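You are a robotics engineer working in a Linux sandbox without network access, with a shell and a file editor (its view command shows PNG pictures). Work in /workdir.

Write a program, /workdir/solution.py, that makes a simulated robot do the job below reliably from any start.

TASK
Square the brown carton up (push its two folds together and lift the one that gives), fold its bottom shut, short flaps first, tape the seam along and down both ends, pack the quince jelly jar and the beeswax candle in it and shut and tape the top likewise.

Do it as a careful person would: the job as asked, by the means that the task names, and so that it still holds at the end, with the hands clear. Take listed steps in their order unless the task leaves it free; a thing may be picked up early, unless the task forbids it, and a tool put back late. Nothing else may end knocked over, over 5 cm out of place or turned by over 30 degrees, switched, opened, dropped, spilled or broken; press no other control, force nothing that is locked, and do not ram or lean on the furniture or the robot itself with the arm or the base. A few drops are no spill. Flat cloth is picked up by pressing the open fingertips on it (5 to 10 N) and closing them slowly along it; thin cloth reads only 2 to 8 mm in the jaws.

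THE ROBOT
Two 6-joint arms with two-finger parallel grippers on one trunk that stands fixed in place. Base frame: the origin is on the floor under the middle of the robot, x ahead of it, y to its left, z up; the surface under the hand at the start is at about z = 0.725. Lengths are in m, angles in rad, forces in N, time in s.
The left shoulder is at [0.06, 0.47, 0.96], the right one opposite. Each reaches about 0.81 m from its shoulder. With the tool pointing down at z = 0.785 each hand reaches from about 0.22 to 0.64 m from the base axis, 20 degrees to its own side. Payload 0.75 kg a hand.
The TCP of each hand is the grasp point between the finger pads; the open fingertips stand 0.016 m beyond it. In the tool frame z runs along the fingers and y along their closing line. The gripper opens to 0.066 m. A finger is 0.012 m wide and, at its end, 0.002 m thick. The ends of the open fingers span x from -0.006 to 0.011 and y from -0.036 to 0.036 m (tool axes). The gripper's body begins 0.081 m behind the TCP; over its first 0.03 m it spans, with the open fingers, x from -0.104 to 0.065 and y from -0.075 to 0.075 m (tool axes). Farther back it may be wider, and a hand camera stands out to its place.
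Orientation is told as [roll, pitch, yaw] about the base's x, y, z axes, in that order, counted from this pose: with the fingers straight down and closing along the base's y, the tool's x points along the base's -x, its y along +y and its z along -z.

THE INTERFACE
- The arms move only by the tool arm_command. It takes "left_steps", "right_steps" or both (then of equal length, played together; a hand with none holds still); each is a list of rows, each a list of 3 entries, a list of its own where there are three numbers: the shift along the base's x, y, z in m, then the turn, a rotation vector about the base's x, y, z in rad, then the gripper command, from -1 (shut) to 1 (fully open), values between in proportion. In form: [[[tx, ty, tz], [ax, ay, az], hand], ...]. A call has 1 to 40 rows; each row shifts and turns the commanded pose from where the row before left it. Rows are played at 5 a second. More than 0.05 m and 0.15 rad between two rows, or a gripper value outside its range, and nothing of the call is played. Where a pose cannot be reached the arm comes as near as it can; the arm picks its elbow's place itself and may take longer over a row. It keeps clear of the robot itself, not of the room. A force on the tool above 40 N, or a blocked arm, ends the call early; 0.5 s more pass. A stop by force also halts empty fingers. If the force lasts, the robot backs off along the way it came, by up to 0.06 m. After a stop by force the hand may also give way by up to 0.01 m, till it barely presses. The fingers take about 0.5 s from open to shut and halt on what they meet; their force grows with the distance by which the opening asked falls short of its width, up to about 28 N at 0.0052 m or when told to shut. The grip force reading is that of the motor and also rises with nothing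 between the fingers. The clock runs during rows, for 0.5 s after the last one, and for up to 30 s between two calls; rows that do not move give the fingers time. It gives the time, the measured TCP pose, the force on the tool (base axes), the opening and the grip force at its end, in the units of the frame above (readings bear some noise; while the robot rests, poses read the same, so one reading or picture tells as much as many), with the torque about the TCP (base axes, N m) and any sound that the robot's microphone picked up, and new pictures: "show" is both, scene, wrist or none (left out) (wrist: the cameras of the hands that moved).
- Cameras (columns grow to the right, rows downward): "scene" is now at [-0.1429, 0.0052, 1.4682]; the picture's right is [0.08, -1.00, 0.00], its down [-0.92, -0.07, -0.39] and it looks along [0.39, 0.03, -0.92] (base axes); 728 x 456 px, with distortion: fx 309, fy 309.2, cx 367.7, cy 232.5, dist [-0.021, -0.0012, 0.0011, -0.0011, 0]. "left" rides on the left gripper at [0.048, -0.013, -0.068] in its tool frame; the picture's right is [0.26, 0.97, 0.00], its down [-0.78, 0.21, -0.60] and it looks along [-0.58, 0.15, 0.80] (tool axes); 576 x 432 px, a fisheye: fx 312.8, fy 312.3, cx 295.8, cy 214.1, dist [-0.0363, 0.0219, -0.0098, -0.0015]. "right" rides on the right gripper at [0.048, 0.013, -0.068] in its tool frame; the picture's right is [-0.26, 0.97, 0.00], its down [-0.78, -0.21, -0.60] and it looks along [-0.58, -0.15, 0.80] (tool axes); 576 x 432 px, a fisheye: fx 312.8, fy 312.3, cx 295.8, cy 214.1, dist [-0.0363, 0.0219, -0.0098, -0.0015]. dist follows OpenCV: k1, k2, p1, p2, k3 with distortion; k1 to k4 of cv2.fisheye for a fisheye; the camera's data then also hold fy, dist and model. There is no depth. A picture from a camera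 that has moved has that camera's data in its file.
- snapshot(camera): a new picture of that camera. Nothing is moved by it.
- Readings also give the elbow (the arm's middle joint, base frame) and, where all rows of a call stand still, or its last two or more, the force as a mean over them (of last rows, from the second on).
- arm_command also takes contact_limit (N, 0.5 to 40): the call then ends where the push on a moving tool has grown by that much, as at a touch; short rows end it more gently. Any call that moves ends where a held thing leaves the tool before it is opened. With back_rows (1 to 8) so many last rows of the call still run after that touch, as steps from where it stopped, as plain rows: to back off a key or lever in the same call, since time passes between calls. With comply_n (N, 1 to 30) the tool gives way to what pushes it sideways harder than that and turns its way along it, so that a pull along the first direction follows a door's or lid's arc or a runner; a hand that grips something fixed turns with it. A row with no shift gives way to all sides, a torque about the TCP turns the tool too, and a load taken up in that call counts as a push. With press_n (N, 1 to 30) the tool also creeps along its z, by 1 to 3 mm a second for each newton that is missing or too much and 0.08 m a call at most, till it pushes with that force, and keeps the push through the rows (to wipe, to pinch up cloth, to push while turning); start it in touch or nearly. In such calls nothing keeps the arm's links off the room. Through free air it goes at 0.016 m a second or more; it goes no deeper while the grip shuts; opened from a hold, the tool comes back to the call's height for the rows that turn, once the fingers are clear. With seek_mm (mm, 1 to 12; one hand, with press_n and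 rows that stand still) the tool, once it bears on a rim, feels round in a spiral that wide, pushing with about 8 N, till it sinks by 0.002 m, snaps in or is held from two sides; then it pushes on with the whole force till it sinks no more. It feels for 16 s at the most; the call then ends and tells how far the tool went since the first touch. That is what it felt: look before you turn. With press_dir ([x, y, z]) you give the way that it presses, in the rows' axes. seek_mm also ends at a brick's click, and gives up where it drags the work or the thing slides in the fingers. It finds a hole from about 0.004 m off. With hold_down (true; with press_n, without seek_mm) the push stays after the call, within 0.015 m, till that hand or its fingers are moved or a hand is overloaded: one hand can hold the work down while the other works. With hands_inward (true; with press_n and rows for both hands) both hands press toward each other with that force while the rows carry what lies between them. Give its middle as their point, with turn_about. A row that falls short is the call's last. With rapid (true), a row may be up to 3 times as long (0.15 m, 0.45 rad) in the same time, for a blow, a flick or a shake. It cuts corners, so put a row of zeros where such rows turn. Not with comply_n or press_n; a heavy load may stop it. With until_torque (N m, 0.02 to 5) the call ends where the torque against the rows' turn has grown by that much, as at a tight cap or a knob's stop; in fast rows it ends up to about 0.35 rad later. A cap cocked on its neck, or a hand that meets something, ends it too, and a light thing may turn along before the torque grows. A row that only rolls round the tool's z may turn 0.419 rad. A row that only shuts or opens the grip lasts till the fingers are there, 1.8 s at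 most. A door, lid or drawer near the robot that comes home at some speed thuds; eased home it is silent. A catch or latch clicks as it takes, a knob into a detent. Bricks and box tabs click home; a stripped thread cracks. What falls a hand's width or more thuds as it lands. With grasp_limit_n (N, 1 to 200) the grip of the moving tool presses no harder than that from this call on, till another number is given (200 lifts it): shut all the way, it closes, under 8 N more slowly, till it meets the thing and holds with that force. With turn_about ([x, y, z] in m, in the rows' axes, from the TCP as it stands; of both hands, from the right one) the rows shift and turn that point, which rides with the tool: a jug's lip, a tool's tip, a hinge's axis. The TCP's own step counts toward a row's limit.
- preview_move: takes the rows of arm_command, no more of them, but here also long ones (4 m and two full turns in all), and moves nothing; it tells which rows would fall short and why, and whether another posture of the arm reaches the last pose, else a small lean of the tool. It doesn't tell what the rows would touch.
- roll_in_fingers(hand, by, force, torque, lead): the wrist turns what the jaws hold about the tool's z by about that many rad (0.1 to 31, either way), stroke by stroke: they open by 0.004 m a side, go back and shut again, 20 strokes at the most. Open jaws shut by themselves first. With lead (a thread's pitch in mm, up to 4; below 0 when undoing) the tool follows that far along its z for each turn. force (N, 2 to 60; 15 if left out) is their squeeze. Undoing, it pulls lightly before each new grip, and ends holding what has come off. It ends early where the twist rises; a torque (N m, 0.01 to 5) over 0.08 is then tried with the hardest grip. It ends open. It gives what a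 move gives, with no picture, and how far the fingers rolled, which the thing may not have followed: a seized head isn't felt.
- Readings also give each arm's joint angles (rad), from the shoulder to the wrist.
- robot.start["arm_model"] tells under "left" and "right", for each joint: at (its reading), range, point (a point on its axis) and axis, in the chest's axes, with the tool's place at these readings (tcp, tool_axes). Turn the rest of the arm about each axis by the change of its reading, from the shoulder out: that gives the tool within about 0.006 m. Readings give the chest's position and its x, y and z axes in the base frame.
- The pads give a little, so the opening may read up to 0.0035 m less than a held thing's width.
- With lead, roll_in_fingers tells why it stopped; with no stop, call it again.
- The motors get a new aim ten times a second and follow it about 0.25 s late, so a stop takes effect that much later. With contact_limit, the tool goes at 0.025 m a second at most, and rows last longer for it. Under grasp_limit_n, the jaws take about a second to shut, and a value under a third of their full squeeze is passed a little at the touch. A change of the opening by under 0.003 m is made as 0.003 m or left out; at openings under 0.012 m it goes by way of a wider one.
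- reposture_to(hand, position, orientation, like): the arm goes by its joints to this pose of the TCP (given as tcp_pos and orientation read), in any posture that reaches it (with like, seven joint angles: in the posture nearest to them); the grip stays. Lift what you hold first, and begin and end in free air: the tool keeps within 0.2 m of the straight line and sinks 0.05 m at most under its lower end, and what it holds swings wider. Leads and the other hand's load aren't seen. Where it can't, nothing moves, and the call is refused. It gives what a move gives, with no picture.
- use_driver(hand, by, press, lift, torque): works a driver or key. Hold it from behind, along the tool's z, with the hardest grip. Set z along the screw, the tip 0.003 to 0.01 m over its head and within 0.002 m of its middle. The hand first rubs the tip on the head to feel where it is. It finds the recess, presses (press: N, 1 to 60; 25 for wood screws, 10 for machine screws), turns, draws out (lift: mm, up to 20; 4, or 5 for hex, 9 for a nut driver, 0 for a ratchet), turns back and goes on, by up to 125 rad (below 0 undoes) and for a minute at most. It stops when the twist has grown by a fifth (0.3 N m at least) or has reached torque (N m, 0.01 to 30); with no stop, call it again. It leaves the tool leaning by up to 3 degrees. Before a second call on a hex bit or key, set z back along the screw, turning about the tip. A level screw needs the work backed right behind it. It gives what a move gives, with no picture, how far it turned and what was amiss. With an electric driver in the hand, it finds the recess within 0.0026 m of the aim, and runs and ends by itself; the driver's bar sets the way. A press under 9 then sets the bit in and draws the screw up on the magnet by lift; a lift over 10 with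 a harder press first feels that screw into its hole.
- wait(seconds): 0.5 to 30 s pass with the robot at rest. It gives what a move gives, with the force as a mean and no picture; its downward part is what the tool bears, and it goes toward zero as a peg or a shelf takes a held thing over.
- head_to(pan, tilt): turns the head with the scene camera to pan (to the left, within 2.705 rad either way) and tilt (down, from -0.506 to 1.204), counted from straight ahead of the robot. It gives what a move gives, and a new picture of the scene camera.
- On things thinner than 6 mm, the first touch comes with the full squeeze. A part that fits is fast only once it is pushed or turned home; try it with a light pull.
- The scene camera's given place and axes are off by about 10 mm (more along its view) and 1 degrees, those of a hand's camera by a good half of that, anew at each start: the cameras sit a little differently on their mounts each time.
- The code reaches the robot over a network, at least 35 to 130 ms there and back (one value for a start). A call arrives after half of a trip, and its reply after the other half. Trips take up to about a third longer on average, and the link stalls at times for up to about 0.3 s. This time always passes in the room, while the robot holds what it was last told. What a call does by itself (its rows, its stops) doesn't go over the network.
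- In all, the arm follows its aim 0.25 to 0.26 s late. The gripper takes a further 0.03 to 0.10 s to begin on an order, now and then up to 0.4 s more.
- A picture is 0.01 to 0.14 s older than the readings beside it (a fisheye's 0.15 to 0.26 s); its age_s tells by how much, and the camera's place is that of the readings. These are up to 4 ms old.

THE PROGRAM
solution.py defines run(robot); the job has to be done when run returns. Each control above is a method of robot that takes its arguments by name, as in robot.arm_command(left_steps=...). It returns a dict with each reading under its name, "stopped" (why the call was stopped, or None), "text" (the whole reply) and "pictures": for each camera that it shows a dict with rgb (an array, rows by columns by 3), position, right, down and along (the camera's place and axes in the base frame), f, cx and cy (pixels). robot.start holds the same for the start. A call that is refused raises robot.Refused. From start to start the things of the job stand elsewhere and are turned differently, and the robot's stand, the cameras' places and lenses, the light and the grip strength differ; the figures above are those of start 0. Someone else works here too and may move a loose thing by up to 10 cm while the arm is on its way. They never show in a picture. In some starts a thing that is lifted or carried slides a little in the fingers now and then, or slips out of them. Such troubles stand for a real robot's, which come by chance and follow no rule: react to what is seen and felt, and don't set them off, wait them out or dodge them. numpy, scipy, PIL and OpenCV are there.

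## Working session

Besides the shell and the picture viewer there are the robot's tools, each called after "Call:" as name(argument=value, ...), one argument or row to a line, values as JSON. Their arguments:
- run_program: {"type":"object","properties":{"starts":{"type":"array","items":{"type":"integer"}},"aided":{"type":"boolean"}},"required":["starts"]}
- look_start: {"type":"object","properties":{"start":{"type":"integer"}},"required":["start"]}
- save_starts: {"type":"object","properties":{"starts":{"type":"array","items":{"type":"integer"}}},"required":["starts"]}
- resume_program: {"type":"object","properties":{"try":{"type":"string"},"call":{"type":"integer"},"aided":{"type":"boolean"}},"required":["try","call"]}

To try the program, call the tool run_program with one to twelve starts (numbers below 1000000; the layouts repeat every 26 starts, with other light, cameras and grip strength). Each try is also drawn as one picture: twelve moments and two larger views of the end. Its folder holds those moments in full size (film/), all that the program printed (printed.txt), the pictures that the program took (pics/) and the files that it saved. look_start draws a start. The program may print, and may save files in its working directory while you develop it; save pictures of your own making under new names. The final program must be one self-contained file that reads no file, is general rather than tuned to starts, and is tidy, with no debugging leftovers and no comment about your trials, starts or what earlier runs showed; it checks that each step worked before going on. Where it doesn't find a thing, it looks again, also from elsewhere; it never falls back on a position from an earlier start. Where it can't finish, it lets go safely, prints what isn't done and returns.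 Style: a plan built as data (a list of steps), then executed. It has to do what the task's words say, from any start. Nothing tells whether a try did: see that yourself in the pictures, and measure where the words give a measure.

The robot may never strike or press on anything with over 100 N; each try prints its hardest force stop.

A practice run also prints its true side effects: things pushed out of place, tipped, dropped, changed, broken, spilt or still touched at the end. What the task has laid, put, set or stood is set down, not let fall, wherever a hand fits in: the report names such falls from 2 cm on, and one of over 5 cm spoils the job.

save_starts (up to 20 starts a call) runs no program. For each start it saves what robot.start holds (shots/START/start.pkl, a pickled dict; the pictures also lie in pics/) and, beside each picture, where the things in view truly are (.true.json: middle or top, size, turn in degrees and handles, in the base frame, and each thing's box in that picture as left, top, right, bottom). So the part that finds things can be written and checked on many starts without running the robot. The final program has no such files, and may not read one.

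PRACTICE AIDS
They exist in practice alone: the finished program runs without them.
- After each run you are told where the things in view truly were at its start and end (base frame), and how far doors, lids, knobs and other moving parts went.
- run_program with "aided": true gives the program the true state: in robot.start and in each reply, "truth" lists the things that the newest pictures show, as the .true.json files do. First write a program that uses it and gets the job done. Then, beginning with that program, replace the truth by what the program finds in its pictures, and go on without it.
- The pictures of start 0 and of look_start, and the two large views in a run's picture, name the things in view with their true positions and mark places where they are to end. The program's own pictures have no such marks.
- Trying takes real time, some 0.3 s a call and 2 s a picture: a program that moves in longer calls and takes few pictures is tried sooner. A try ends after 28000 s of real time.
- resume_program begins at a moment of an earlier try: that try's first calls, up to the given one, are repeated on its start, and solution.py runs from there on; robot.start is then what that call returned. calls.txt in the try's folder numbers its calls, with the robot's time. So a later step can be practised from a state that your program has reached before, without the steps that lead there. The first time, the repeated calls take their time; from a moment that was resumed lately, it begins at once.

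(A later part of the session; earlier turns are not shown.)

```bash
cd /workdir/dev; ls; wc -l *.py; cat job2.py
```

```text
arms.py
cam.py
dbg.py
fric.py
full.py
geo.py
job1.py
job2.py
job3.py
job4.py
job5.py
kin.py
lg.py
logwrap.py
mk.sh
mock.py
model.py
mont.py
old
ord.py
p.sh
r1.py
res.py
rips.py
stiff.py
t10.py
t11.py
t12.py
t13.py
t14.py
t15.py
t16.py
truth.py
  193 arms.py
   37 cam.py
   74 dbg.py
   23 fric.py
    3 full.py
   33 geo.py
   72 job1.py
  194 job2.py
   67 job3.py
  152 job4.py
   70 job5.py
   44 kin.py
   10 lg.py
   24 logwrap.py
   85 mock.py
   50 model.py
   17 mont.py
    1 ord.py
    2 r1.py
   11 res.py
    7 rips.py
   21 stiff.py
   45 t10.py
   20 t11.py
   21 t12.py
   35 t13.py
   13 t14.py
   26 t15.py
   26 t16.py
   46 truth.py
 1422 total


def leaning(lean, toward, closing):
    """A tool that points down, and by lean toward a level direction."""
    return frame(np.sin(lean) * toward - np.cos(lean) * Z, closing)


def in_turn(stages):
    """From a list of poses for both hands to a list of poses for each."""
    return {h: [stage[h] for stage in stages] for h in stages[0]}


def rolled(hand, point, R):
    """Of the two rolls of a tool, the one that keeps its wrist from the limits."""
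    def strain(R):
        way = eased(hand, tip_at(point, R))
        return abs(ik(hand, way.p, way.R)[0][5] - .5)
    return min((R, R @ Rz(np.pi)), key=strain)


class Job:
    def __init__(self, robot):
        self.arms = Dbg(robot)
        self.eyes = Eyes(self.arms)
        self.carton = None

    def rest(self, hands=HANDS):
        arms = self.arms
        arms.move({h: eased(h, arms.goal[h].moved(max(0, .97 - arms.goal[h].p[2]) * Z)) for h in hands})
        arms.travel({h: REST[h] for h in hands})

    def look(self, **changes):
        self.carton = self.eyes.carton(self.carton and self.carton.but(**changes))
        self.arms.world(carton=self.carton)  #D
        return self.carton

    def hover(self, poses):
        """Brings the hands to poses(carton), and follows if the carton has been moved meanwhile."""
        for _ in range(4):
            before = self.carton
            self.arms.travel(poses(before))
            if self.look().off(before) < .012:
                return self.carton
        raise Trouble('the carton does not stay in one place')

    def begin(self):
        self.rest()
        self.eyes.begin()
        self.look()

    def drag_flat(self, place):
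        arms = self.arms

        def on(flat, h, z, force=(0, 0, 0)):
            return tip_at(np.r_[(flat.c + SIDE[h] * .1 * flat.u)[:2], z], frame(-Z, -flat.u), force, -1)
        flat = self.hover(lambda flat: {h: on(flat, h, TABLE + .1) for h in HANDS})
        arms.place({h: on(flat, h, TABLE + .028) for h in HANDS}, .003)
        level = {h: arms.touch(h, .035)[2] for h in HANDS}
        pull = {h: 2.5 * unit(on(place, h, 0).p - on(flat, h, 0).p + 1e-6) for h in HANDS}
        arms.move({h: [on(flat, h, level[h], -6 * Z)] + [on(flat.toward(place, k), h, level[h], pull[h] - 6 * Z) for k in np.linspace(.05, 1, 6)]
                   + [on(place, h, level[h], -4 * Z), on(place, h, level[h] + .01), on(place, h, TABLE + .1)] for h in HANDS}, step=.012, turn=.06)
        self.look(x=place.x, y=place.y, yaw=place.yaw)

    def push_folds(self, lifts):
        """Pushes the two folds together and lifts the right one. lifts: the fingertips' heights over the table."""
        arms = self.arms

        def poke(flat, h, point, force=(0, 0, 0), roll=0.):
            """The left hand pushes with its shut fingers, the right one with the outer of its open ones."""
            if h == 'left':
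                R = leaning(rad(33 + 10 * roll), flat.u, -flat.u) @ Rz(roll * np.pi / 2)
                return tip_at(point + roll * (.006 * Z - .006 * flat.u), R, force, -1)
            R = leaning(rad(18), -flat.u, -flat.u)
            return tip_at(point + .033 * R[:, 1], R, force, 1)

        def beside(flat, h, out, z):
            return np.r_[(flat.fold(h) + SIDE[h] * out * flat.u)[:2], z]

        def tips():
            return {h: arms.at(h).tip - (h == 'right') * .033 * arms.at(h).R[:, 1] for h in HANDS}

        def span():
            return np.linalg.norm(tips()['right'] - tips()['left'])
        flat = self.hover(lambda flat: {h: poke(flat, h, beside(flat, h, .012, TABLE + .11)) for h in HANDS})
        u, begun = flat.u, flat.angle
        arms.place({h: poke(flat, h, beside(flat, h, .016, TABLE + .02)) for h in HANDS}, .003, step=.02)
        level = {h: arms.touch(h, .04)[2] - poke(flat, h, 0 * Z).tip[2] + lifts[h] for h in HANDS}
        level['right'] += max(0, WIDE * np.sin(begun) - .016)
        print(level)  #D
        arms.place({h: poke(flat, h, beside(flat, h, .014, level[h])) for h in HANDS}, .001, step=.005)
        arms.show('ready')  #D
        down = {'left': 5 * Z, 'right': 3 * Z * (begun < rad(5))}
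        arms.move({h: [poke(flat, h, beside(flat, h, out, level[h]), -SIDE[h] * force * u - down[h]) for out, force in ((.012, 0), (0, 1), (0, 6))]
                   for h in HANDS}, step=.004)
        arms.show('pressed')
        start, first_span = tips(), span()
        print('span', first_span)  #D

        def raised(angle, force, roll=0.):
            angle = max(rad(angle), begun)
            lift = WIDE * ((np.cos(angle) - np.cos(begun)) * u + (np.sin(angle) - np.sin(begun)) * Z)
            along = unit(LONG * u + WIDE * (np.cos(angle) * u + np.sin(angle) * Z))
            return {'left': poke(flat, 'left', np.r_[start['left'][:2], level['left']], force * (along @ u) * u - (1 - roll) * down['left'], roll),
                    'right': poke(flat, 'right', np.r_[start['right'][:2], level['right']] + lift, -force * along)}

        def gives():
            if begun > rad(20) or self.eyes.mock:
                return True
            for angle, force in ((7, 18), (14, 16), (25, 8), (35, 6)):
                if abs(span() - LONG - WIDE) > .022:
                    return False
                arms.move(raised(angle, force), step=.008)
                arms.show(str(angle)); arms.snap(); print(first_span - span())  #D
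            return first_span - span() > .007
        gave = gives()
        if gave:
            arms.move(in_turn([raised(48, 5), raised(60, 5), raised(62, 5, .5), raised(64, 5, 1)]), step=.008)
            arms.show('rolled'); arms.snap()  #D
            arms.move(in_turn([raised(a, 6, 1) for a in (76, 88, 100)]), step=.008)
            arms.show('up'); arms.snap()  #D
            arms.move(in_turn([raised(a, 5, 1) for a in (108, 115)]), step=.008)
            arms.show('up'); arms.snap()  #D
            arms.wait(6)
            arms.move(in_turn([raised(100, 3, 1), raised(85, 2, 1), raised(70, 0, 1)]), step=.008)
        else:
            arms.move({h: arms.at(h).moved(SIDE[h] * .005 * u) for h in HANDS}, step=.008)
        arms.move({h: [arms.goal[h].moved(SIDE[h] * .015 * u), arms.goal[h].moved(SIDE[h] * .02 * u + .1 * Z)] for h in HANDS}, step=.015)
        self.look(angle=rad(66) if gave else begun)

    def square(self):
        for left, right in ((.002, .003), (.002, .005), (.001, .001), (.003, .007)):
            for _ in range(3 * (self.carton.angle < rad(20))):
                place = squaring_place(self.carton, *self.eyes.clutter())
                if self.carton.off(place) < .014:
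                    break
                self.drag_flat(place)
            self.push_folds({'left': left, 'right': right})
            if self.carton.angle > rad(52):
                return
        raise Trouble('the carton would not open')

    def nudge(self, place):
        """Pushes the lying carton by the near edge of its upper flap."""
        arms = self.arms

        def behind(tube, h, gap, up=0.):
            edge = tube.c + WIDE / 2 * tube.d + (WALL / 2 + FLAP + .01 + gap) * tube.t + SIDE[h] * .085 * tube.u
            return tip_at(edge + (up - .015) * Z, frame(-Z, -tube.u), grip=-1)
        tube = self.hover(lambda tube: {h: behind(tube, h, .015, .06) for h in HANDS})
        arms.place({h: behind(tube, h, .015) for h in HANDS}, .004)
        arms.move({h: [behind(tube.toward(place, k), h, 0) for k in np.linspace(0, 1, 5)] + [behind(place, h, .015), behind(place, h, .015, .06)]
                   for h in HANDS}, step=.01, turn=.06)
        self.look(x=place.x, y=place.y, yaw=place.yaw)

    def stand(self, stance, place=(.33, 0.)):
        """Takes the lying carton by its near short flaps and stands it on its far end."""
        arms = self.arms
        for _ in range(3):
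            tube = self.carton
            if tube.x - .1 * abs(np.cos(tube.yaw)) > .425:
                break
            self.nudge(tube.but(x=max(.445, tube.x + .02), yaw=-np.pi / 2))

        def pinch(tube, h, lean=50, deep=.032, up=-.024, grip=None, c=None, turn=0.):
            R, A = leaning(rad(lean), -tube.t, -tube.u), rot(-turn * tube.u)
            tip = SIDE[h] * (LONG + CARD) / 2 * tube.u + (WALL / 2 + FLAP - deep) * tube.t + up * tube.d
            return tip_at((tube.c if c is None else c) + A @ tip, A @ R, grip=grip)
        self.rest()
        tube = self.hover(lambda tube: {h: pinch(tube, h, 25, -.025, .015).moved(.09 * Z, grip=1) for h in HANDS})
        arms.place({h: pinch(tube, h, 25, -.025, .015) for h in HANDS}, .004)
        arms.place({h: [pinch(tube, h, *stage) for stage in ((28, -.012, .003), (32, 0, -.008), (39, .012, -.018), (45, .022, -.023), ())]
                    for h in HANDS}, .003, step=.01, turn=.06)
        arms.set_grip({h: -1 for h in HANDS}, 6)
        arms.show('pinch'); arms.snap()  #D
        if not all(.001 < arms.opening(h) < .008 for h in HANDS) and not self.eyes.mock:
            raise Trouble('the flaps were missed')
        goal = Carton(stance, *place, -np.pi / 2)
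        square = tube.but(angle=np.pi / 2)

        def carried(k, z):
            return {h: pinch(square.toward(square.but(yaw=goal.yaw), k), h, c=np.r_[(tube.c + k * (goal.c - tube.c))[:2], z], turn=k * np.pi / 2)
                    for h in HANDS}
        high = TABLE + .15
        arms.move(in_turn([carried(0, square.c[2] + .03)] + [carried(k, min(high, square.c[2] + .04 + .2 * k)) for k in np.linspace(.1, 1, 10)]), step=.012, turn=.06)
        arms.settle(HANDS, .003)
        arms.show('turned'); arms.snap()  #D
        arms.move(carried(1, goal.c[2] - .025), step=.005, contact_limit=7)
        arms.show('down'); arms.snap()  #D
        arms.set_grip({h: .3 for h in HANDS})
        arms.move({h: eased(h, arms.goal[h].moved(.06 * Z - .02 * arms.goal[h].R[:, 2])) for h in HANDS}, step=.015)
        self.carton = goal
        arms.world(carton=goal)  #D
        self.rest()
        self.look()
```

```bash
cd /workdir/dev; cat arms.py; cat model.py; cat truth.py; cat job1.py
```

```text
HANDS = ('left', 'right')
SIDE = {'left': -1, 'right': 1}
TABLE = 0.725
DRAG = np.array([.001, .012, .008, .003, .004, .005])
WRIST_BEND = np.eye(6)[4]


class Trouble(Exception):
    """A step did not work."""


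class Way:
    """A pose of a hand, with the wrench that it is to exert there and its grip command."""

    def __init__(self, p, R, force=(0, 0, 0), grip=None, torque=(0, 0, 0)):
        self.p, self.R, self.grip = np.array(p, float), R, grip
        self.wrench = np.r_[force, torque].astype(float)

    def moved(self, shift=0., force=(0, 0, 0), grip=None):
        return Way(self.p + shift, self.R, force, grip)

    def toward(self, other, k):
        mix = self.wrench + k * (other.wrench - self.wrench)
        R = rot(k * rvec(other.R @ self.R.T)) @ self.R
        return Way(self.p + k * (other.p - self.p), R, mix[:3], other.grip, mix[3:])

    @property
    def tip(self):
        return self.p + .016 * self.R[:, 2]


def tip_at(point, R, force=(0, 0, 0), grip=None):
    return Way(point - .016 * R[:, 2], R, force, grip)


def eased(hand, way, reach=.58):
    """The same place, with the tool leaning toward its shoulder as far as the reach demands."""
    R = way.R
    for _ in range(90):
        wrist = way.tip - .216 * R[:, 2] - SH[hand]
        if np.linalg.norm(wrist) <= reach:
            break
        R = rot(.015 * unit(np.cross(R[:, 2], wrist))) @ R
    return Way(way.tip - .016 * R[:, 2], R, way.wrench[:3], way.grip, way.wrench[3:])


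def nearest_joints(hand, way, near, weights=1):
    options = [q for q in ik(hand, way.p, way.R) if margin(q) > 0]
    if not options:
        raise Trouble(f'the {hand} hand cannot reach {np.round(way.p, 3)}')
    return min(options, key=lambda q: np.abs(weights * (q - near)).sum())


class Arms:
    """Moves the hands along poses, leading the soft joints by their friction and their load."""

    def __init__(self, robot):
        self.robot, self.last, self.sounds = robot, robot.start, []
        self.order, self.goal, self.q, self.lead, self.trim, self.grip, self.load = {}, {}, {}, {}, {}, {}, {}
        for h in HANDS:
            self.load[h] = None
            self.grip[h] = -1. if self.last[h + '_grasp_force'] > 5 else float(np.clip(self.opening(h) / .033 - 1, -1, 1))
            self.resync(h)

    def note(self, reply):
        if 'left_tcp_pos' in reply:
            self.last = reply
        self.sounds += str(reply.get('heard') or '').replace(',', ' ').split()
        return reply

    def at(self, h):
        return Way(self.last[h + '_tcp_pos'], rpy2R(self.last[h + '_orientation']))

    def opening(self, h):
        return self.last[h + '_opening']

    def force(self, h):
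        return np.array(self.last[h + '_ft_force'])

    def resync(self, h, order=None):
        """Starts afresh from where the hand stands."""
        at = self.at(h)
        self.order[h] = order or at
        self.goal[h], self.q[h], self.lead[h], self.trim[h] = at, joints(self.last, h), np.zeros(6), np.zeros(6)

    def absorb_trim(self, h):
        """Keeps a share of the last trim for good: it tells of an offset of the commanded pose."""
        d = .6 * self.trim[h]
        self.order[h] = Way(self.order[h].p - d[:3], rot(-d[3:]) @ self.order[h].R)
        self.trim[h] = np.zeros(6)

    def row(self, h, way):
        q = nearest_joints(h, way, self.q[h])
        if np.abs(q - self.q[h]).max() > .8:
            raise Trouble(f'the {h} wrist would have to flip at {np.round(way.p, 3)}')
        self.lead[h] = np.clip(self.lead[h] + 8 * (q - self.q[h]), -DRAG, DRAG)
        wrench = way.wrench.copy()
        if self.load[h] is not None:
            weight, centre = self.load[h]
            wrench += weight * np.r_[Z, np.cross(way.R @ centre, Z)]
        J = jac(h, q)
        d = self.trim[h] + J @ (self.lead[h] + J.T @ wrench / KP)
        shift = clipped(way.p + d[:3] - self.order[h].p, .0495)
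        turn = clipped(rvec(rot(d[3:]) @ way.R @ self.order[h].R.T), .149)
        self.order[h] = Way(self.order[h].p + shift, rot(turn) @ self.order[h].R)
        self.goal[h], self.q[h] = way, q
        if way.grip is not None:
            self.grip[h] = float(way.grip)
        return [shift.tolist(), turn.tolist(), self.grip[h]]

    def move(self, ways, step=.03, turn=.11, keep_trim=False, **options):
        """ways: for each hand a Way or a list of them. Tells whether a contact_limit ended it."""
        ways = {h: [self.goal[h]] + (w if isinstance(w, list) else [w]) for h, w in ways.items()}
        fine = {h: [] for h in ways}
        for legs in zip(*[zip(w, w[1:]) for w in ways.values()]):
            n = max(max(np.linalg.norm(b.p - a.p) / step, np.linalg.norm(rvec(b.R @ a.R.T)) / turn,
                        np.linalg.norm(b.wrench[:3] - a.wrench[:3]) / (400 * step)) for a, b in legs)
            n = max(1, int(np.ceil(n - 1e-6)))
            for h, (a, b) in zip(ways, legs):
                fine[h] += [eased(h, a.toward(b, k / n), .59) for k in range(1, n + 1)]
        for h in ways:
            q = self.q[h]
            for way in fine[h]:
                q = nearest_joints(h, way, q)
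            if not keep_trim:
                self.absorb_trim(h)
        count = len(fine[h])
        for i in range(0, count, 40):
            rows = {h + '_steps': [self.row(h, way) for way in fine[h][i:i + 40]] for h in ways}
            reply = self.note(self.robot.arm_command(**rows, **options))
            why = reply['stopped'] or ('out of reach' if 'out of reach' in reply['text'] else None)
            if why:
                for h in ways:
                    self.resync(h)
                if 'contact_limit' not in options:
                    raise Trouble(why)
                return True
        return False

    def settle(self, hands, within=.002, tries=3):
        """Trims the command till the hands, in free air, stand at their goals."""
        for _ in range(tries):
            off = [h for h in hands if np.linalg.norm(self.at(h).p - self.goal[h].p) > within]
            if not off:
                return
            for h in off:
                at, goal, J = self.at(h), self.goal[h], jac(h, self.q[h])
                miss = np.r_[clipped(goal.p - at.p, .015), clipped(rvec(goal.R @ at.R.T), .06)]
                turn = np.linalg.solve(J.T @ J + 1e-4 * np.eye(6), J.T @ miss)
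                back = (turn * self.lead[h] < 0) & (np.abs(turn) > .002)
                self.lead[h] = np.where(back, .3 * self.lead[h], self.lead[h])
                self.trim[h] = self.trim[h] + .9 * miss
            self.move({h: self.goal[h] for h in off}, keep_trim=True)

    def place(self, ways, within=.002, **options):
        self.move(ways, **options)
        self.settle(ways, within)

    def travel(self, ways, **options):
        """Goes by the joints, so that the wrists turn the way that they can."""
        ends = {h: nearest_joints(h, w, np.array([0, 0, 0, 0, 9, 0]), WRIST_BEND) for h, w in ways.items()}
        n = 1 + int(max(np.abs(q - self.q[h]).max() for h, q in ends.items()) / .25)
        legs = {h: [Way(*fk(h, self.q[h] + (q - self.q[h]) * k / n), grip=ways[h].grip) for k in range(1, n)] + [ways[h]]
                for h, q in ends.items()}
        self.move(legs, **options)

    def shift(self, h, shift, **options):
        return self.move({h: self.goal[h].moved(shift)}, **options)

    def touch(self, h, depth):
        """Lowers the hand till it meets something, and tells where its fingertips were then."""
        if not self.shift(h, -depth * Z, step=.004, contact_limit=4):
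            raise Trouble(f'the {h} hand felt nothing beneath it')
        return self.at(h).tip

    def set_grip(self, grips, rows=4, **options):
        self.grip.update(grips)
        steps = {h + '_steps': [[[0, 0, 0], [0, 0, 0], float(g)]] * rows for h, g in grips.items()}
        if self.note(self.robot.arm_command(**steps, **options))['stopped']:
            for h in grips:
                self.resync(h)

    def wait(self, seconds):
        self.note(self.robot.wait(seconds=seconds))

    def reposture(self, h, way, branch):
        q = ik(h, way.p, way.R)[0 if branch > 0 else 1]
        self.note(self.robot.reposture_to(hand=h, position=way.p.tolist(), orientation=R2rpy(way.R).tolist(), like=np.insert(q, 2, 0).tolist()))
        self.resync(h, way.moved())


def clipped(v, limit):
    return v * min(1., limit / max(np.linalg.norm(v), 1e-9))


LONG, WIDE, WALL, FLAP, CARD = .2, .129, .101, .066, .0035
BOARD_X = .2
HEIGHT = {'inverted': FLAP + WALL / 2, 'upright': .002 + WALL / 2}


def heading(yaw):
    return np.array([np.cos(yaw), np.sin(yaw), 0.])


def wrapped(angle):
    return (angle + np.pi) % (2 * np.pi) - np.pi


class Carton:
    """The carton lying, inverted or upright: its middle c, the way u of its long walls, d of its short walls
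    and t of the end that is worked on. flaps: how far that end's left, right, near and far flaps are folded."""

    def __init__(self, stance, x, y, yaw, angle=np.pi / 2, flaps=(0, 0, 0, 0), taped=False):
        self.stance, self.x, self.y, self.yaw, self.angle = stance, x, y, yaw, angle
        self.flaps, self.taped = np.array(flaps, float), taped
        self.u = heading(yaw)
        if stance == 'lying':
            self.d, self.t = np.cos(angle) * self.u + np.sin(angle) * Z, np.cross(self.u, Z)
            self.c = np.array([x, y, TABLE + CARD / 2 + WIDE / 2 * np.sin(angle)])
        else:
            self.d, self.t = heading(yaw + angle), Z
            self.c = np.array([x, y, TABLE + HEIGHT[stance]])
        self.top = self.c + WALL / 2 * self.t

    def but(self, **changes):
        names = 'stance', 'x', 'y', 'yaw', 'angle', 'flaps', 'taped'
        return Carton(**{**{name: getattr(self, name) for name in names}, **changes})

    def toward(self, other, k):
        return self.but(**{n: getattr(self, n) + k * (getattr(other, n) - getattr(self, n)) for n in ('x', 'y', 'yaw', 'angle')})

    def off(self, other):
        return np.linalg.norm(self.c - other.c) + .1 * abs(self.yaw - other.yaw)

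    def fold(self, hand):
        return self.c + SIDE[hand] * (LONG / 2 * self.u + WIDE / 2 * self.d)

    def on_seam(self, ahead, up=0.):
        """Where the roller's middle is when it rolls on the seam, so far toward the near end."""
        return self.top - ahead * self.u + (CARD / 2 + ROLLER + up) * Z

    def on_end(self, side, down):
        return self.top + side * (LONG / 2 + CARD + ROLLER) * self.u - down * Z
def rect_pts(c, size, yaw):
    A = Rz(rad(yaw)); g = np.array(np.meshgrid(np.linspace(-.5, .5, 30) * size[0], np.linspace(-.5, .5, 30) * size[1], [0])).reshape(3, -1).T
    return (np.array(c) + g @ A.T)[:, :2]
class Eyes:
    def __init__(s, arms): s.b = arms
    @property
    def mock(s): return getattr(s.b.robot._r, 'mock', 0) is True
    def begin(s):
        for pan, tilt in ((.6, 1.2), (-.6, 1.2), (0., 1.2), (0., .95)): s.b.note(s.b.robot.head_to(pan=pan, tilt=tilt))
    def carton(s, prior, **kw):
        b = s.b
        if s.mock and prior is not None and getattr(s, 'began', 0): c = prior
        else:
            b.snap(); c0, C, th = cpose(b); u, t = C[:, 0], C[:, 1]; d = np.cos(th) * u + np.sin(th) * C[:, 2]
            if prior is None: prior = Carton('lying', 0, 0, -np.pi / 2); s.began = 1
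            if u @ prior.u < 0: u = -u
            if d @ (Z if prior.stance == 'lying' else prior.d) < 0: d = -d
            end = 'top' if t @ prior.t > 0 else 'bottom'
            if abs(t @ prior.t) < .7: print('WRONG STANCE', t); raise Trouble('stance')
            g = lambda k, i: rad(b.now[f'{k} {end} flap']['now']) if f'{k} {end} flap' in b.now else prior.flaps[i]
            sh = ('left', 'right') if C[:, 0] @ u > 0 else ('right', 'left'); lo = ('front', 'back') if C[:, 2] @ d > 0 else ('back', 'front')
            c = prior.but(x=c0[0], y=c0[1], yaw=np.arctan2(u[1], u[0]), angle=np.arccos(u @ d), flaps=[g(k, i) for i, k in enumerate(sh + lo)])
            print('   carton', c.stance, c0, 'yaw %.1f angle %.1f' % (np.degrees(c.yaw), np.degrees(c.angle)), np.degrees(c.flaps).round())
        return c
    def gun(s):
        if not s.mock: s.b.snap(say=False)
        g = s.b.T.get('green tape gun') or {'handles': [[.27, -.38, .754]], 'yaw': 0}
        A = Rz(rad(g['yaw'])); return np.array(g['handles'][0]) + A @ [.234, -.034, 0], rad(g['yaw'])
    def held_gun(s, origin, axes):
        if s.mock: return origin, axes
        b = s.b; b.snap(say=False)
        g = b.T['green tape gun']; d = unit(np.array(g['centre']) - g['handles'][0]); a = b.at('right')
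        y = -a.R[:, 1]; z = unit(np.cross(d, y)); x = rot(-z * np.arcsin(.185)) @ d
        o = np.array(g['handles'][0]) + .237 * x - .0275 * np.cross(z, x) + .0055 * z; A = np.column_stack([x, np.cross(z, x), z])
        print('   gun seen', 'green tape gun' in b.now, 'off', np.round((o - origin) @ axes * 1000), np.degrees(rvec(axes.T @ A)).round(1))
        return o, A
    def item(s, name):
        if not s.mock: s.b.snap(say=False)
        return np.array(s.b.T[name]['centre'])
    def clutter(s):
        T = s.b.T; o, yaw = s.gun(); a = np.linspace(0, 2 * np.pi, 24); ring = np.c_[np.cos(a), np.sin(a)]
        l = T.get('carton leaflet') or {'centre': [.7, 0, 0], 'size': [.42, .193], 'yaw': -90}
        leaf = rect_pts(l['centre'], l['size'], l['yaw']); tray = rect_pts(T['gift tray']['centre'], T['gift tray']['size'], T['gift tray']['yaw'])
        g = np.vstack([[-.11, .058] + .055 * ring, .012 * ring, np.linspace([-.295, .045], [-.17, .045], 10), np.linspace([-.07, .09], [-.01, .026], 8)])
        tall = np.vstack([leaf, o[:2] + g @ Rz(yaw)[:2, :2].T] + [T[n]['centre'][:2] + .025 * ring for n in ('quince jelly jar', 'beeswax candle')])
        return np.vstack([tall, tray]), tall


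REST = {h: Way([.35, -SIDE[h] * .42, .98], R0) for h in HANDS}


def squaring_room(flat, low, tall):
    """The room round the flat carton, and the room for the hands at its folds."""
    rim = [(a, b) for a in np.linspace(-.168, .168, 17) for b in (-.117, .117)]
    rim += [(a, b) for a in (-.168, .168) for b in np.linspace(-.1, .1, 11)]
    hands = [(a, b) for a in (-.2, -.23, -.26, -.295) for b in (-.03, 0, .03)] + [(a, b) for a in (.2, .235) for b in (-.02, .02)]
    axes = np.array([flat.u, flat.t])[:, :2]
    return low.query(flat.c[:2] + np.array(rim) @ axes)[0].min(), tall.query(flat.c[:2] + np.array(hands) @ axes)[0].min()


def squaring_place(flat, low, tall):
    """Where the flat carton has room to be squared and then taken by its near flaps."""
    low, tall = cKDTree(low), cKDTree(tall)
    ranked = []
    for x in np.arange(.38, .475, .01):
        for y in np.arange(-.08, .045, .01):
            for yaw in rad(np.arange(-115, -64, 5)):
                place = flat.but(x=x, y=y, yaw=yaw)
                rim, hands = squaring_room(place, low, tall)
                nearest = x - .045 * np.cos(yaw) - .1 * abs(np.cos(yaw))
                cost = 10 * max(0, .015 - rim) + 10 * max(0, .025 - hands) + max(0, .44 - nearest) + .05 * flat.off(place)
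                ranked.append((cost, len(ranked), place))
    at_start = squaring_room(flat, low, tall)[0]

    def with_the_way(entry):
        rim = min(squaring_room(flat.toward(entry[2], k), low, tall)[0] for k in (.2, .4, .6, .8))
        return entry[0] + 5 * max(0, min(.012, at_start) - rim)
    return min(sorted(ranked)[:60], key=with_the_way)[2]


TAPING = {'inverted': dict(x=.395, y=-.06, yaw=rad(-36)), 'upright': dict(x=.425, y=-.055, yaw=rad(-36))}


def carried(held, carton, place, lift):
    """The poses of hands that hold the standing carton, once it is at another place."""
    A = Rz(place.yaw - carton.yaw)
    return {h: Way(place.c + A @ (way.p - carton.c) + lift * Z, A @ way.R) for h, way in held.items()}


FLIPPED = Rz(np.pi) @ R0
GUN_GRIP, GUN_NOSE, GUN_MASS = np.array([-.2, .034, -.007]), np.array([.01, .034, -.029]), np.array([-.125, .045, 0])
GUN_WEIGHT, SWIVEL, NEAR_LEAN, ROLLER, CELL = 4.4, 38, 54, .012, LONG / 12


def gun_in_hand(swivel):
    """The gun's roller and axes in the tool's frame, when it has swivelled so many degrees between the pads."""
    axes = (Ry(-rad(swivel)) @ FLIPPED).T
    return -axes @ GUN_GRIP, axes


def gun_raised(roller, yaw, angle, turn=0., lift=0.):
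    """The gun's roller and axes, once it is tipped up over its nose from where it lies."""
    axes = Rz(yaw + rad(turn)) @ Ry(rad(angle))
    return roller + Rz(yaw) @ GUN_NOSE - axes @ GUN_NOSE + lift * (Z - .7 * X), axes


def gun_rolling(way, lean):
    """The gun's axes as it rolls along a level way, its handle leaning ahead."""
    down, across = -np.cos(rad(lean)) * Z - np.sin(rad(lean)) * way, np.cross(Z, way)
    return np.column_stack([down, np.cross(across, down), across])


def holding(roller, axes, in_hand, force=(0, 0, 0), grip=None):
    R = axes @ in_hand[1].T
    arm = R @ in_hand[0]
    return Way(roller - arm, R, force, grip, np.cross(arm, force))
SQUEEZE = 8
ITEMS, TRAY = {'quince jelly jar': .066, 'beeswax candle': .061}, .73
```

```bash
cd /workdir/dev; cat job3.py job4.py job5.py full.py r1.py
```

```text
    def fold_short(self):
        """Creases the two short flaps against their walls and, holding them so, turns the carton for taping."""
        arms = self.arms

        def arc(box, h, angle, force=0., radius=.045):
            out, angle = SIDE[h] * box.u, rad(angle)
            R = rolled(h, box.top + LONG / 2 * out + .04 * Z, leaning(rad(8), -out, box.u))
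            inward = -np.cos(angle) * out - np.sin(angle) * Z
            on_flap = box.top - .004 * Z + (LONG / 2 - radius * np.sin(angle)) * out + radius * np.cos(angle) * Z
            return tip_at(on_flap - .004 * inward - .012 * R[:, 0] + .034 * np.sign(R[:, 1] @ out) * R[:, 1], R, force * inward, 1)
        box = self.hover(lambda box: {h: arc(box, h, -20, radius=.1) for h in HANDS})
        arms.place({h: arc(box, h, -25) for h in HANDS}, .003)
        arms.move({h: [arc(box, h, a, 4 * (a > 0)) for a in np.linspace(-10, 125, 10)] + [arc(box, h, 125)] for h in HANDS}, step=.008)
        arms.show('in'); arms.snap()  #D
        for grip in (0, -.5, -1):
            arms.set_grip({h: grip for h in HANDS}, 5, grasp_limit_n=15)
        arms.show('creased'); arms.snap()  #D
        place, held = box.but(angle=np.pi / 2, **TAPING[box.stance]), {h: arms.at(h) for h in HANDS}
        if not all(.003 < arms.opening(h) < .02 for h in HANDS) and not self.eyes.mock:
            place = box
        arms.move(in_turn([carried(held, box, box.toward(place, k), .01) for k in np.linspace(0, 1, 7)] + [carried(held, box, place, -.002)]), step=.012, turn=.06)
        arms.show('carried'); arms.snap()  #D
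        arms.set_grip({h: .4 for h in HANDS}, 3, grasp_limit_n=200)
        arms.move({h: [arms.goal[h].moved(.02 * Z, grip=.7), eased(h, arms.goal[h].moved(.11 * Z))] for h in HANDS}, step=.015)
        self.carton = place.but(flaps=rad([100, 100, 0, 0]))
        self.rest()
        self.look()

    def fold_long(self):
        """Creases one long flap after the other, the second hand backing the carton."""
        arms = self.arms

        def arc(box, h, angle, force=0., radius=.05, push=0.):
            out, angle = -SIDE[h] * box.d, rad(angle)
            R = rolled(h, box.top + WIDE / 2 * out + .04 * Z, leaning(rad(41 - 5 * SIDE[h]), -out, box.d))
            inward = -np.cos(angle) * out - np.sin(angle) * Z
            on_flap = box.top + (WIDE / 2 - radius * np.sin(angle)) * out + radius * np.cos(angle) * Z
            return eased(h, tip_at(on_flap - .004 * inward, R, force * inward - push * out, -1))
        box = self.hover(lambda box: {h: arc(box, h, -25, radius=.1) for h in HANDS})
        sweep = ((0, 1), (10, 7), (20, 7), (35, 7), (50, 7), (70, 7), (90, 7))
        beside = arc(box, 'left', 0, radius=.015).moved(.018 * box.d)
        arms.place({'right': arc(box, 'right', -20), 'left': beside}, .003)
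        arms.move(in_turn([{'right': arc(box, 'right', a, f), 'left': arc(box, 'left', 0, f * np.cos(rad(a)), .015)} for a, f in sweep]), step=.006)
        arms.show('one'); arms.snap()  #D
        arms.move({'right': [arc(box, 'right', 90, 13)] * 2, 'left': [beside, arc(box, 'left', -20)]}, step=.01)
        arms.settle(['left'], .003)
        arms.move(in_turn([{'left': arc(box, 'left', a, f), 'right': arc(box, 'right', 90, 13, push=.6 * f * np.cos(rad(a)))}
                           for a, f in sweep + ((90, 12),)]), step=.006)
        arms.show('two'); arms.snap()  #D
        arms.wait(3)
        arms.move({h: [arc(box, h, 90, 5), arc(box, h, 50), eased(h, arc(box, h, 40).moved(.05 * Z - SIDE[h] * .05 * box.d))] for h in HANDS}, step=.015)
        self.rest()
        self.look(flaps=rad([100, 100, 55, 55]))

    def hold_shut(self):
        """The left hand presses both long flaps down, astride the seam near its end."""
        arms = self.arms

        def astride(box, z, force=0., grip=1):
            return {'left': tip_at(box.top - .06 * box.u + z * Z, leaning(rad(25), box.u, -box.d), -force * Z, grip)}
        box = self.hover(lambda box: astride(box, .1))
        arms.place(astride(box, .05))
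        arms.move(in_turn([astride(box, *stage) for stage in ((.024, 0, 1), (.022, 8, .9), (.016, 15, .7), (.008, 18, .5), (0, 18, .3))]), step=.006)
        arms.move(astride(box, arms.at('left').tip[2] - box.top[2], 20, .1), step=.006)
        arms.show('hold', 'left')  #D
        self.look(flaps=rad([100, 100, 90, 90]))

    def gun_stages(self, home):
        stages = (45, -4, 0), (52, -10, 0), (60, -20, 0), (67, -33, 0), (74, -50, .02), (82, -70, .04), (90, -90, .06)
        return [holding(*gun_raised(*home, *stage), self.in_hand).moved(force=(GUN_WEIGHT if stage[2] else 2) * Z) for stage in stages]

    def sight_gun(self):
        """Sees how the gun truly lies to the hand as it is read."""
        at = self.arms.at('right')
        roller, axes = self.eyes.held_gun(at.p + at.R @ self.in_hand[0], at.R @ self.in_hand[1])
        self.in_hand = at.R.T @ (roller - at.p), at.R.T @ axes
        self.arms.load['right'] = GUN_WEIGHT, self.in_hand[0] + self.in_hand[1] @ GUN_MASS

    def take_gun(self):
        """Lifts the gun's handle in a loose grip, so that it swivels, and then stands the gun up."""
        arms = self.arms

        def turned(gun, about):
            """The gun turned about a point of its own, till the wrist can reach the way that it lies."""
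            handle = gun[0] + Rz(gun[1]) @ GUN_GRIP - SH['right']
            yaw = min(gun[1], np.arctan2(handle[1], handle[0]) - rad(12))
            return gun[0] + (Rz(gun[1]) - Rz(yaw)) @ about, yaw
        seen = self.eyes.gun()
        for _ in range(4):
            grasp = holding(*gun_raised(*turned(seen, GUN_GRIP), 0), gun_in_hand(0))
            arms.travel({'right': grasp.moved(.2 * Z, grip=1)})
            before, seen = seen, self.eyes.gun()
            if np.linalg.norm(seen[0] - before[0]) < .012 and abs(seen[1] - before[1]) < .1:
                break
        home = turned(before, GUN_NOSE)
        arms.place({'right': grasp.moved(.055 * Z)}, .003)
        arms.place({'right': grasp}, step=.015)
        arms.set_grip({'right': -1}, 8, grasp_limit_n=12)
        arms.show('grip', 'right')  #D
        arms.move({'right': [holding(*gun_raised(*home, a), gun_in_hand(a)).moved(force=2 * Z) for a in np.linspace(5, SWIVEL, 8)]}, step=.015)
        arms.set_grip({'right': -1}, 5, grasp_limit_n=200)
        self.gun_home, self.in_hand = turned(before, GUN_MASS), gun_in_hand(SWIVEL)
        arms.move({'right': self.gun_stages(home)}, step=.015)
        arms.goal['right'] = arms.goal['right'].moved()
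        self.sight_gun()
        arms.world(gun=self.in_hand)  #D

    def return_gun(self):
        arms, home = self.arms, self.gun_home
        stages = self.gun_stages(home)[::-1]
        arms.place({'right': stages[0].moved()}, .003, step=.02)
        self.sight_gun()
        stages = self.gun_stages(home)[::-1]
        arms.goal['right'], arms.load['right'] = arms.goal['right'].moved(force=GUN_WEIGHT * Z), None
        arms.move({'right': stages}, step=.012)
        arms.show('nose down', 'right'); arms.snap()  #D
        arms.set_grip({'right': -1}, 4, grasp_limit_n=12)
        arms.move({'right': [holding(*gun_raised(*home, a), gun_in_hand(a)).moved(force=2 * (a > 0) * Z) for a in np.linspace(SWIVEL - 3, 0, 8)]}, step=.012)
        arms.show('down', 'right'); arms.snap()  #D
        arms.set_grip({'right': 1}, 4, grasp_limit_n=200)
        arms.world(gun=None, box=None)  #D
        self.in_hand = None
        arms.shift('right', .15 * Z, step=.02)
        self.rest(['right'])

    def gun_at(self, point, lean, force=(0, 0, 0)):
        return {'right': holding(point, gun_rolling(-self.carton.u, lean), self.in_hand, force)}

    def roller(self):
        at = self.arms.at('right')
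        return at.p + at.R @ self.in_hand[0]

    def told(self, tag):  #D
        arms, ahead = self.arms, -self.carton.u; v = self.roller() - self.carton.top; F = arms.force('right')  #D
        print(tag, '%4.0f %3.0f %4.0f' % (v @ ahead * 1e3, v @ np.cross(Z, ahead) * 1e3, v[2] * 1e3), 'F %.0f %.0f' % (F @ ahead, F[2]), 'op', arms.opening('right'), ''.join(s[0] for s in arms.sounds))  #D

    def roll(self, start, end, into, lean, force, enough=99):
        """Presses the roller on at start, rolls it to end or till enough pieces have been heard to stick, and lifts it.
        Tells how many have stuck since the strip last parted."""
        arms, off, along, heard = self.arms, start - .014 * into, unit(end - start), len(self.arms.sounds)

        def stuck():
            return ' '.join(arms.sounds[heard:]).split('snap')[-1].count('rip')
        arms.place(self.gun_at(np.r_[off[:2], max(off[2], self.carton.on_seam(0, .008)[2])], lean), .004, step=.015, turn=.07)
        self.sight_gun()
        arms.place(self.gun_at(off, lean), step=.012, turn=.07)
        depth = 0.
        for _ in range(3):
            arms.move(self.gun_at(start + depth * into, lean, force * into), step=.004)
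            self.told('press')  #D
            gap = np.clip((self.roller() - start) @ into - depth, -.01, .01)
            gap *= not self.eyes.mock  #D
            if abs(gap) < .003:
                break
            depth += .8 * gap
        before = self.roller()
        self.sight_gun()
        depth += (self.roller() - before) @ into
        aim = (self.roller() - start) @ along
        while stuck() < enough and aim < (end - start) @ along + .009:
            left = (end - self.roller()) @ along
            if left < .002:
                break
            aim += np.clip(left, .004, .008 if enough < 9 else .016)
            arms.move(self.gun_at(start + aim * along + depth * into, lean, force * into), step=.003, turn=.03)
        self.told('rolled'); arms.sounds += ['rip'] * 9 * self.eyes.mock  #D
        last = start + (self.roller() - start) @ along * along + depth * into
        arms.move(in_turn([self.gun_at(last - up * into, lean) for up in (0, .016)]), step=.006)
        return stuck()

    def lay(self, pieces, start, end, into, lean, enough=99):
        """Rolls till at least so many pieces stick in one pass: if need be again, harder, and from a little elsewhere."""
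        along = unit(end - start)
        for force, back, aside in ((7, 0, 0), (9, .007, 0), (9, -.005, .008), (9, .007, -.008), (9, 0, .015), (9, 0, -.015)):
            shift = aside * self.carton.d
            if self.roll(start + shift - back * along, end + shift, into, lean, force, enough) >= pieces:
                return
        raise Trouble('the tape would not stick')

    def tape_far_end(self):
        arms, box = self.arms, self.carton
        arms.world(box=(box.top - .085 * Z, np.column_stack([box.u, box.d, Z]), np.array([.1035, .068, .085])))  #D
        arms.move(self.gun_at(box.on_seam(-.15) - .1 * box.d, -8), step=.02)
        self.lay(3, box.on_end(1, .039), box.on_end(1, .004), -box.u, -8)
        arms.move(self.gun_at(box.on_seam(-.128, .014), -8), step=.01)
        arms.sounds.clear()

    def tape_seam(self):
        """Once the first pieces keep the flaps down, the left hand makes way."""
        arms, box = self.arms, self.carton
        self.lay(3, box.on_seam(-.093), box.on_seam(-.042), -Z, 13)
        hand = arms.at('left')
        arms.move({'left': [hand, hand.moved(.02 * Z), hand.moved(.05 * Z - .06 * box.u + .14 * box.d)]}, step=.008)
        arms.travel({'left': Way([.34, .24, 1.], self.beside_seam(0)['left'].R, grip=0)})
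        self.lay(6, box.on_seam(-.05), box.on_seam(.058), -Z, 15)
        self.lay(3, box.on_seam(.05), box.on_seam(.094), -Z, NEAR_LEAN)

    def beside_seam(self, back, force=0.):
        box = self.carton
        R = leaning(rad(42), -box.d, box.u)
        return {'left': eased('left', tip_at(box.top + .015 * box.u + .042 * box.d + .002 * Z - back * R[:, 2], R, -force * Z, 0))}

    def tape_near_end(self):
        """The left hand keeps the carton in its place. At the end the gun is drawn off, which cuts the strip."""
        arms, box = self.arms, self.carton
        arms.place(self.beside_seam(.04), .004)
        arms.move(in_turn([self.beside_seam(.004), self.beside_seam(0, 12)]), step=.006)
        arms.show('held', 'left')  #D
        self.lay(2, box.on_end(-1, .005), box.on_end(-1, .044), box.u, NEAR_LEAN, 3)
        print('whole', 'snap' not in arms.sounds)  #D
        arms.move(in_turn([self.gun_at(box.on_end(-1, down) - out * box.u, lean) for out, down, lean in ((.025, .04, 40), (.05, .03, 30), (.055, -.035, 22))]), step=.008, turn=.06)
        arms.move(self.gun_at(box.on_seam(.14, .02) - .13 * box.d, 10), step=.015)
        if self.eyes.mock: arms.sounds += ['snap']  #D
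        if arms.sounds[-1] != 'snap':
            raise Trouble('the tape was not cut')
        arms.move(in_turn([self.beside_seam(0), self.beside_seam(.06)]), step=.008)
        self.rest(['left'])
        self.look(taped=True)

    def clasp(self, spot, pitch, place, tipped):
        """Takes the inverted carton by its end walls between the pads of the outer fingers, and sets it down
        at place, tipped away from the robot. spot: how far toward the far wall and the top from its middle."""
        arms = self.arms

        def between(box, k, lift=0., force=0., gap=0., up=0.):
            now, angle = box.toward(place, k), k * rad(tipped)
            A = Rz(now.yaw + np.pi / 2) @ Ry(angle)
            middle = np.array([now.x, now.y, TABLE + HEIGHT['inverted'] * np.cos(angle) + (WIDE + CARD) / 2 * np.sin(angle) + lift])
            ways = {}
            for h in HANDS:
                out, R = -SIDE[h] * Y, Ry(rad(pitch)) @ leaning(rad(22), SIDE[h] * Y, Y)
                point = [spot[0], 0, spot[1]] + (LONG / 2 + .002 + gap) * out + .033 * SIDE[h] * R[:, 1]
                ways[h] = tip_at(middle + A @ point + up * (Z - .4 * X), A @ R, -force * A @ out, 1)
            return ways
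        box = self.hover(lambda box: between(box, 0, gap=.07, up=.06))
        arms.place(between(box, 0, gap=.015), .003)
        arms.move(in_turn([between(box, 0), between(box, 0, 0, SQUEEZE), between(box, 0, .012, SQUEEZE)]), step=.005)
        arms.show('clamped'); arms.snap()  #D
        arms.move(in_turn([between(box, k, .018, SQUEEZE) for k in np.linspace(.05, .5, 6)]), step=.01, turn=.06)
        arms.show('half'); arms.snap()  #D
        arms.move(in_turn([between(box, k, .018, SQUEEZE) for k in np.linspace(.58, 1, 6)]), step=.01, turn=.06)
        arms.show('carried'); arms.snap()  #D
        arms.move(in_turn([between(box, 1, -.006, SQUEEZE), between(box, 1, -.002)]), step=.006)
        arms.show('down'); arms.snap()  #D
        arms.move(in_turn([between(box, 1, gap=.015), {h: eased(h, way) for h, way in between(box, 1, gap=.025, up=.05).items()}]), step=.012)
        self.carton = place
        arms.world(carton=place)  #D
        self.rest()
        self.look()

    def straighten(self):
        self.clasp((0, WALL / 2 - .014), -15, self.carton.but(x=.44, y=0., yaw=-np.pi / 2), 0)

    def lay_down(self):
        """Tips the inverted carton, so that it lies with its open end toward the robot."""
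        self.clasp((-WIDE / 2 + .012, -.015), -63, Carton('lying', .45, 0., -np.pi / 2, taped=True), 90)

    def pack(self, name, side):
        """Sets a thing on the carton's floor, on its far (1) or near (-1) side. The hand's camera faces the free side."""
        arms, height = self.arms, ITEMS[name]

        def holding_top(foot, box, up=0., grip=None):
            across = side * np.cross(Z, box.u)
            return {'left': Way(foot + (height - .002 + up) * Z, leaning(rad(8), across, np.cross(Z, across)), grip=grip)}
        seen = self.eyes.item(name)
        for _ in range(4):
            foot = np.r_[seen[:2], TRAY]
            arms.travel(holding_top(foot, self.carton, .09, 1))
            seen = self.eyes.item(name)
            if np.linalg.norm(seen[:2] - foot[:2]) < .012:
                break
        arms.place(holding_top(foot, self.carton, .035))
        arms.show('over', 'left'); arms.snap('left')  #D
        arms.place(holding_top(foot, self.carton), step=.012)
        arms.snap('left')  #D
        arms.set_grip({'left': -1}, 7, grasp_limit_n=14)
        arms.show('grip', 'left')  #D
        arms.move(in_turn([holding_top(foot, self.carton, .02), holding_top(foot, self.carton, .19)]), step=.02)
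        box = self.look()
        floor = np.r_[(box.c + side * .029 * np.cross(Z, box.u))[:2], TABLE + .005]
        arms.place(holding_top(floor, box, .19), step=.025)
        arms.show('above', 'left'); arms.snap('left'); arms.snap()  #D
        arms.place(holding_top(floor, box, .03), step=.015)
        arms.touch('left', .045)
        arms.show('down', 'left'); arms.snap('left'); arms.snap()  #D
        arms.set_grip({'left': 1}, 4, grasp_limit_n=200)
        arms.move(holding_top(floor, box, .15), step=.02)
        print(arms.snap('left') and arms.T[name])  #D
TAPE = ['fold_short', 'fold_long', 'hold_shut', 'take_gun', 'tape_far_end', 'tape_seam', 'tape_near_end', 'return_gun']
def run(robot):
    play(robot, ['begin', 'square', ('stand', 'inverted')] + TAPE + ['straighten', 'lay_down', ('stand', 'upright'), ('pack', 'quince jelly jar', 1), ('pack', 'beeswax candle', -1), 'rest'] + TAPE + ['rest', 'look'])
def run(robot):
    play(robot, ['begin', 'square', ('stand', 'inverted'), 'fold_short'])
```

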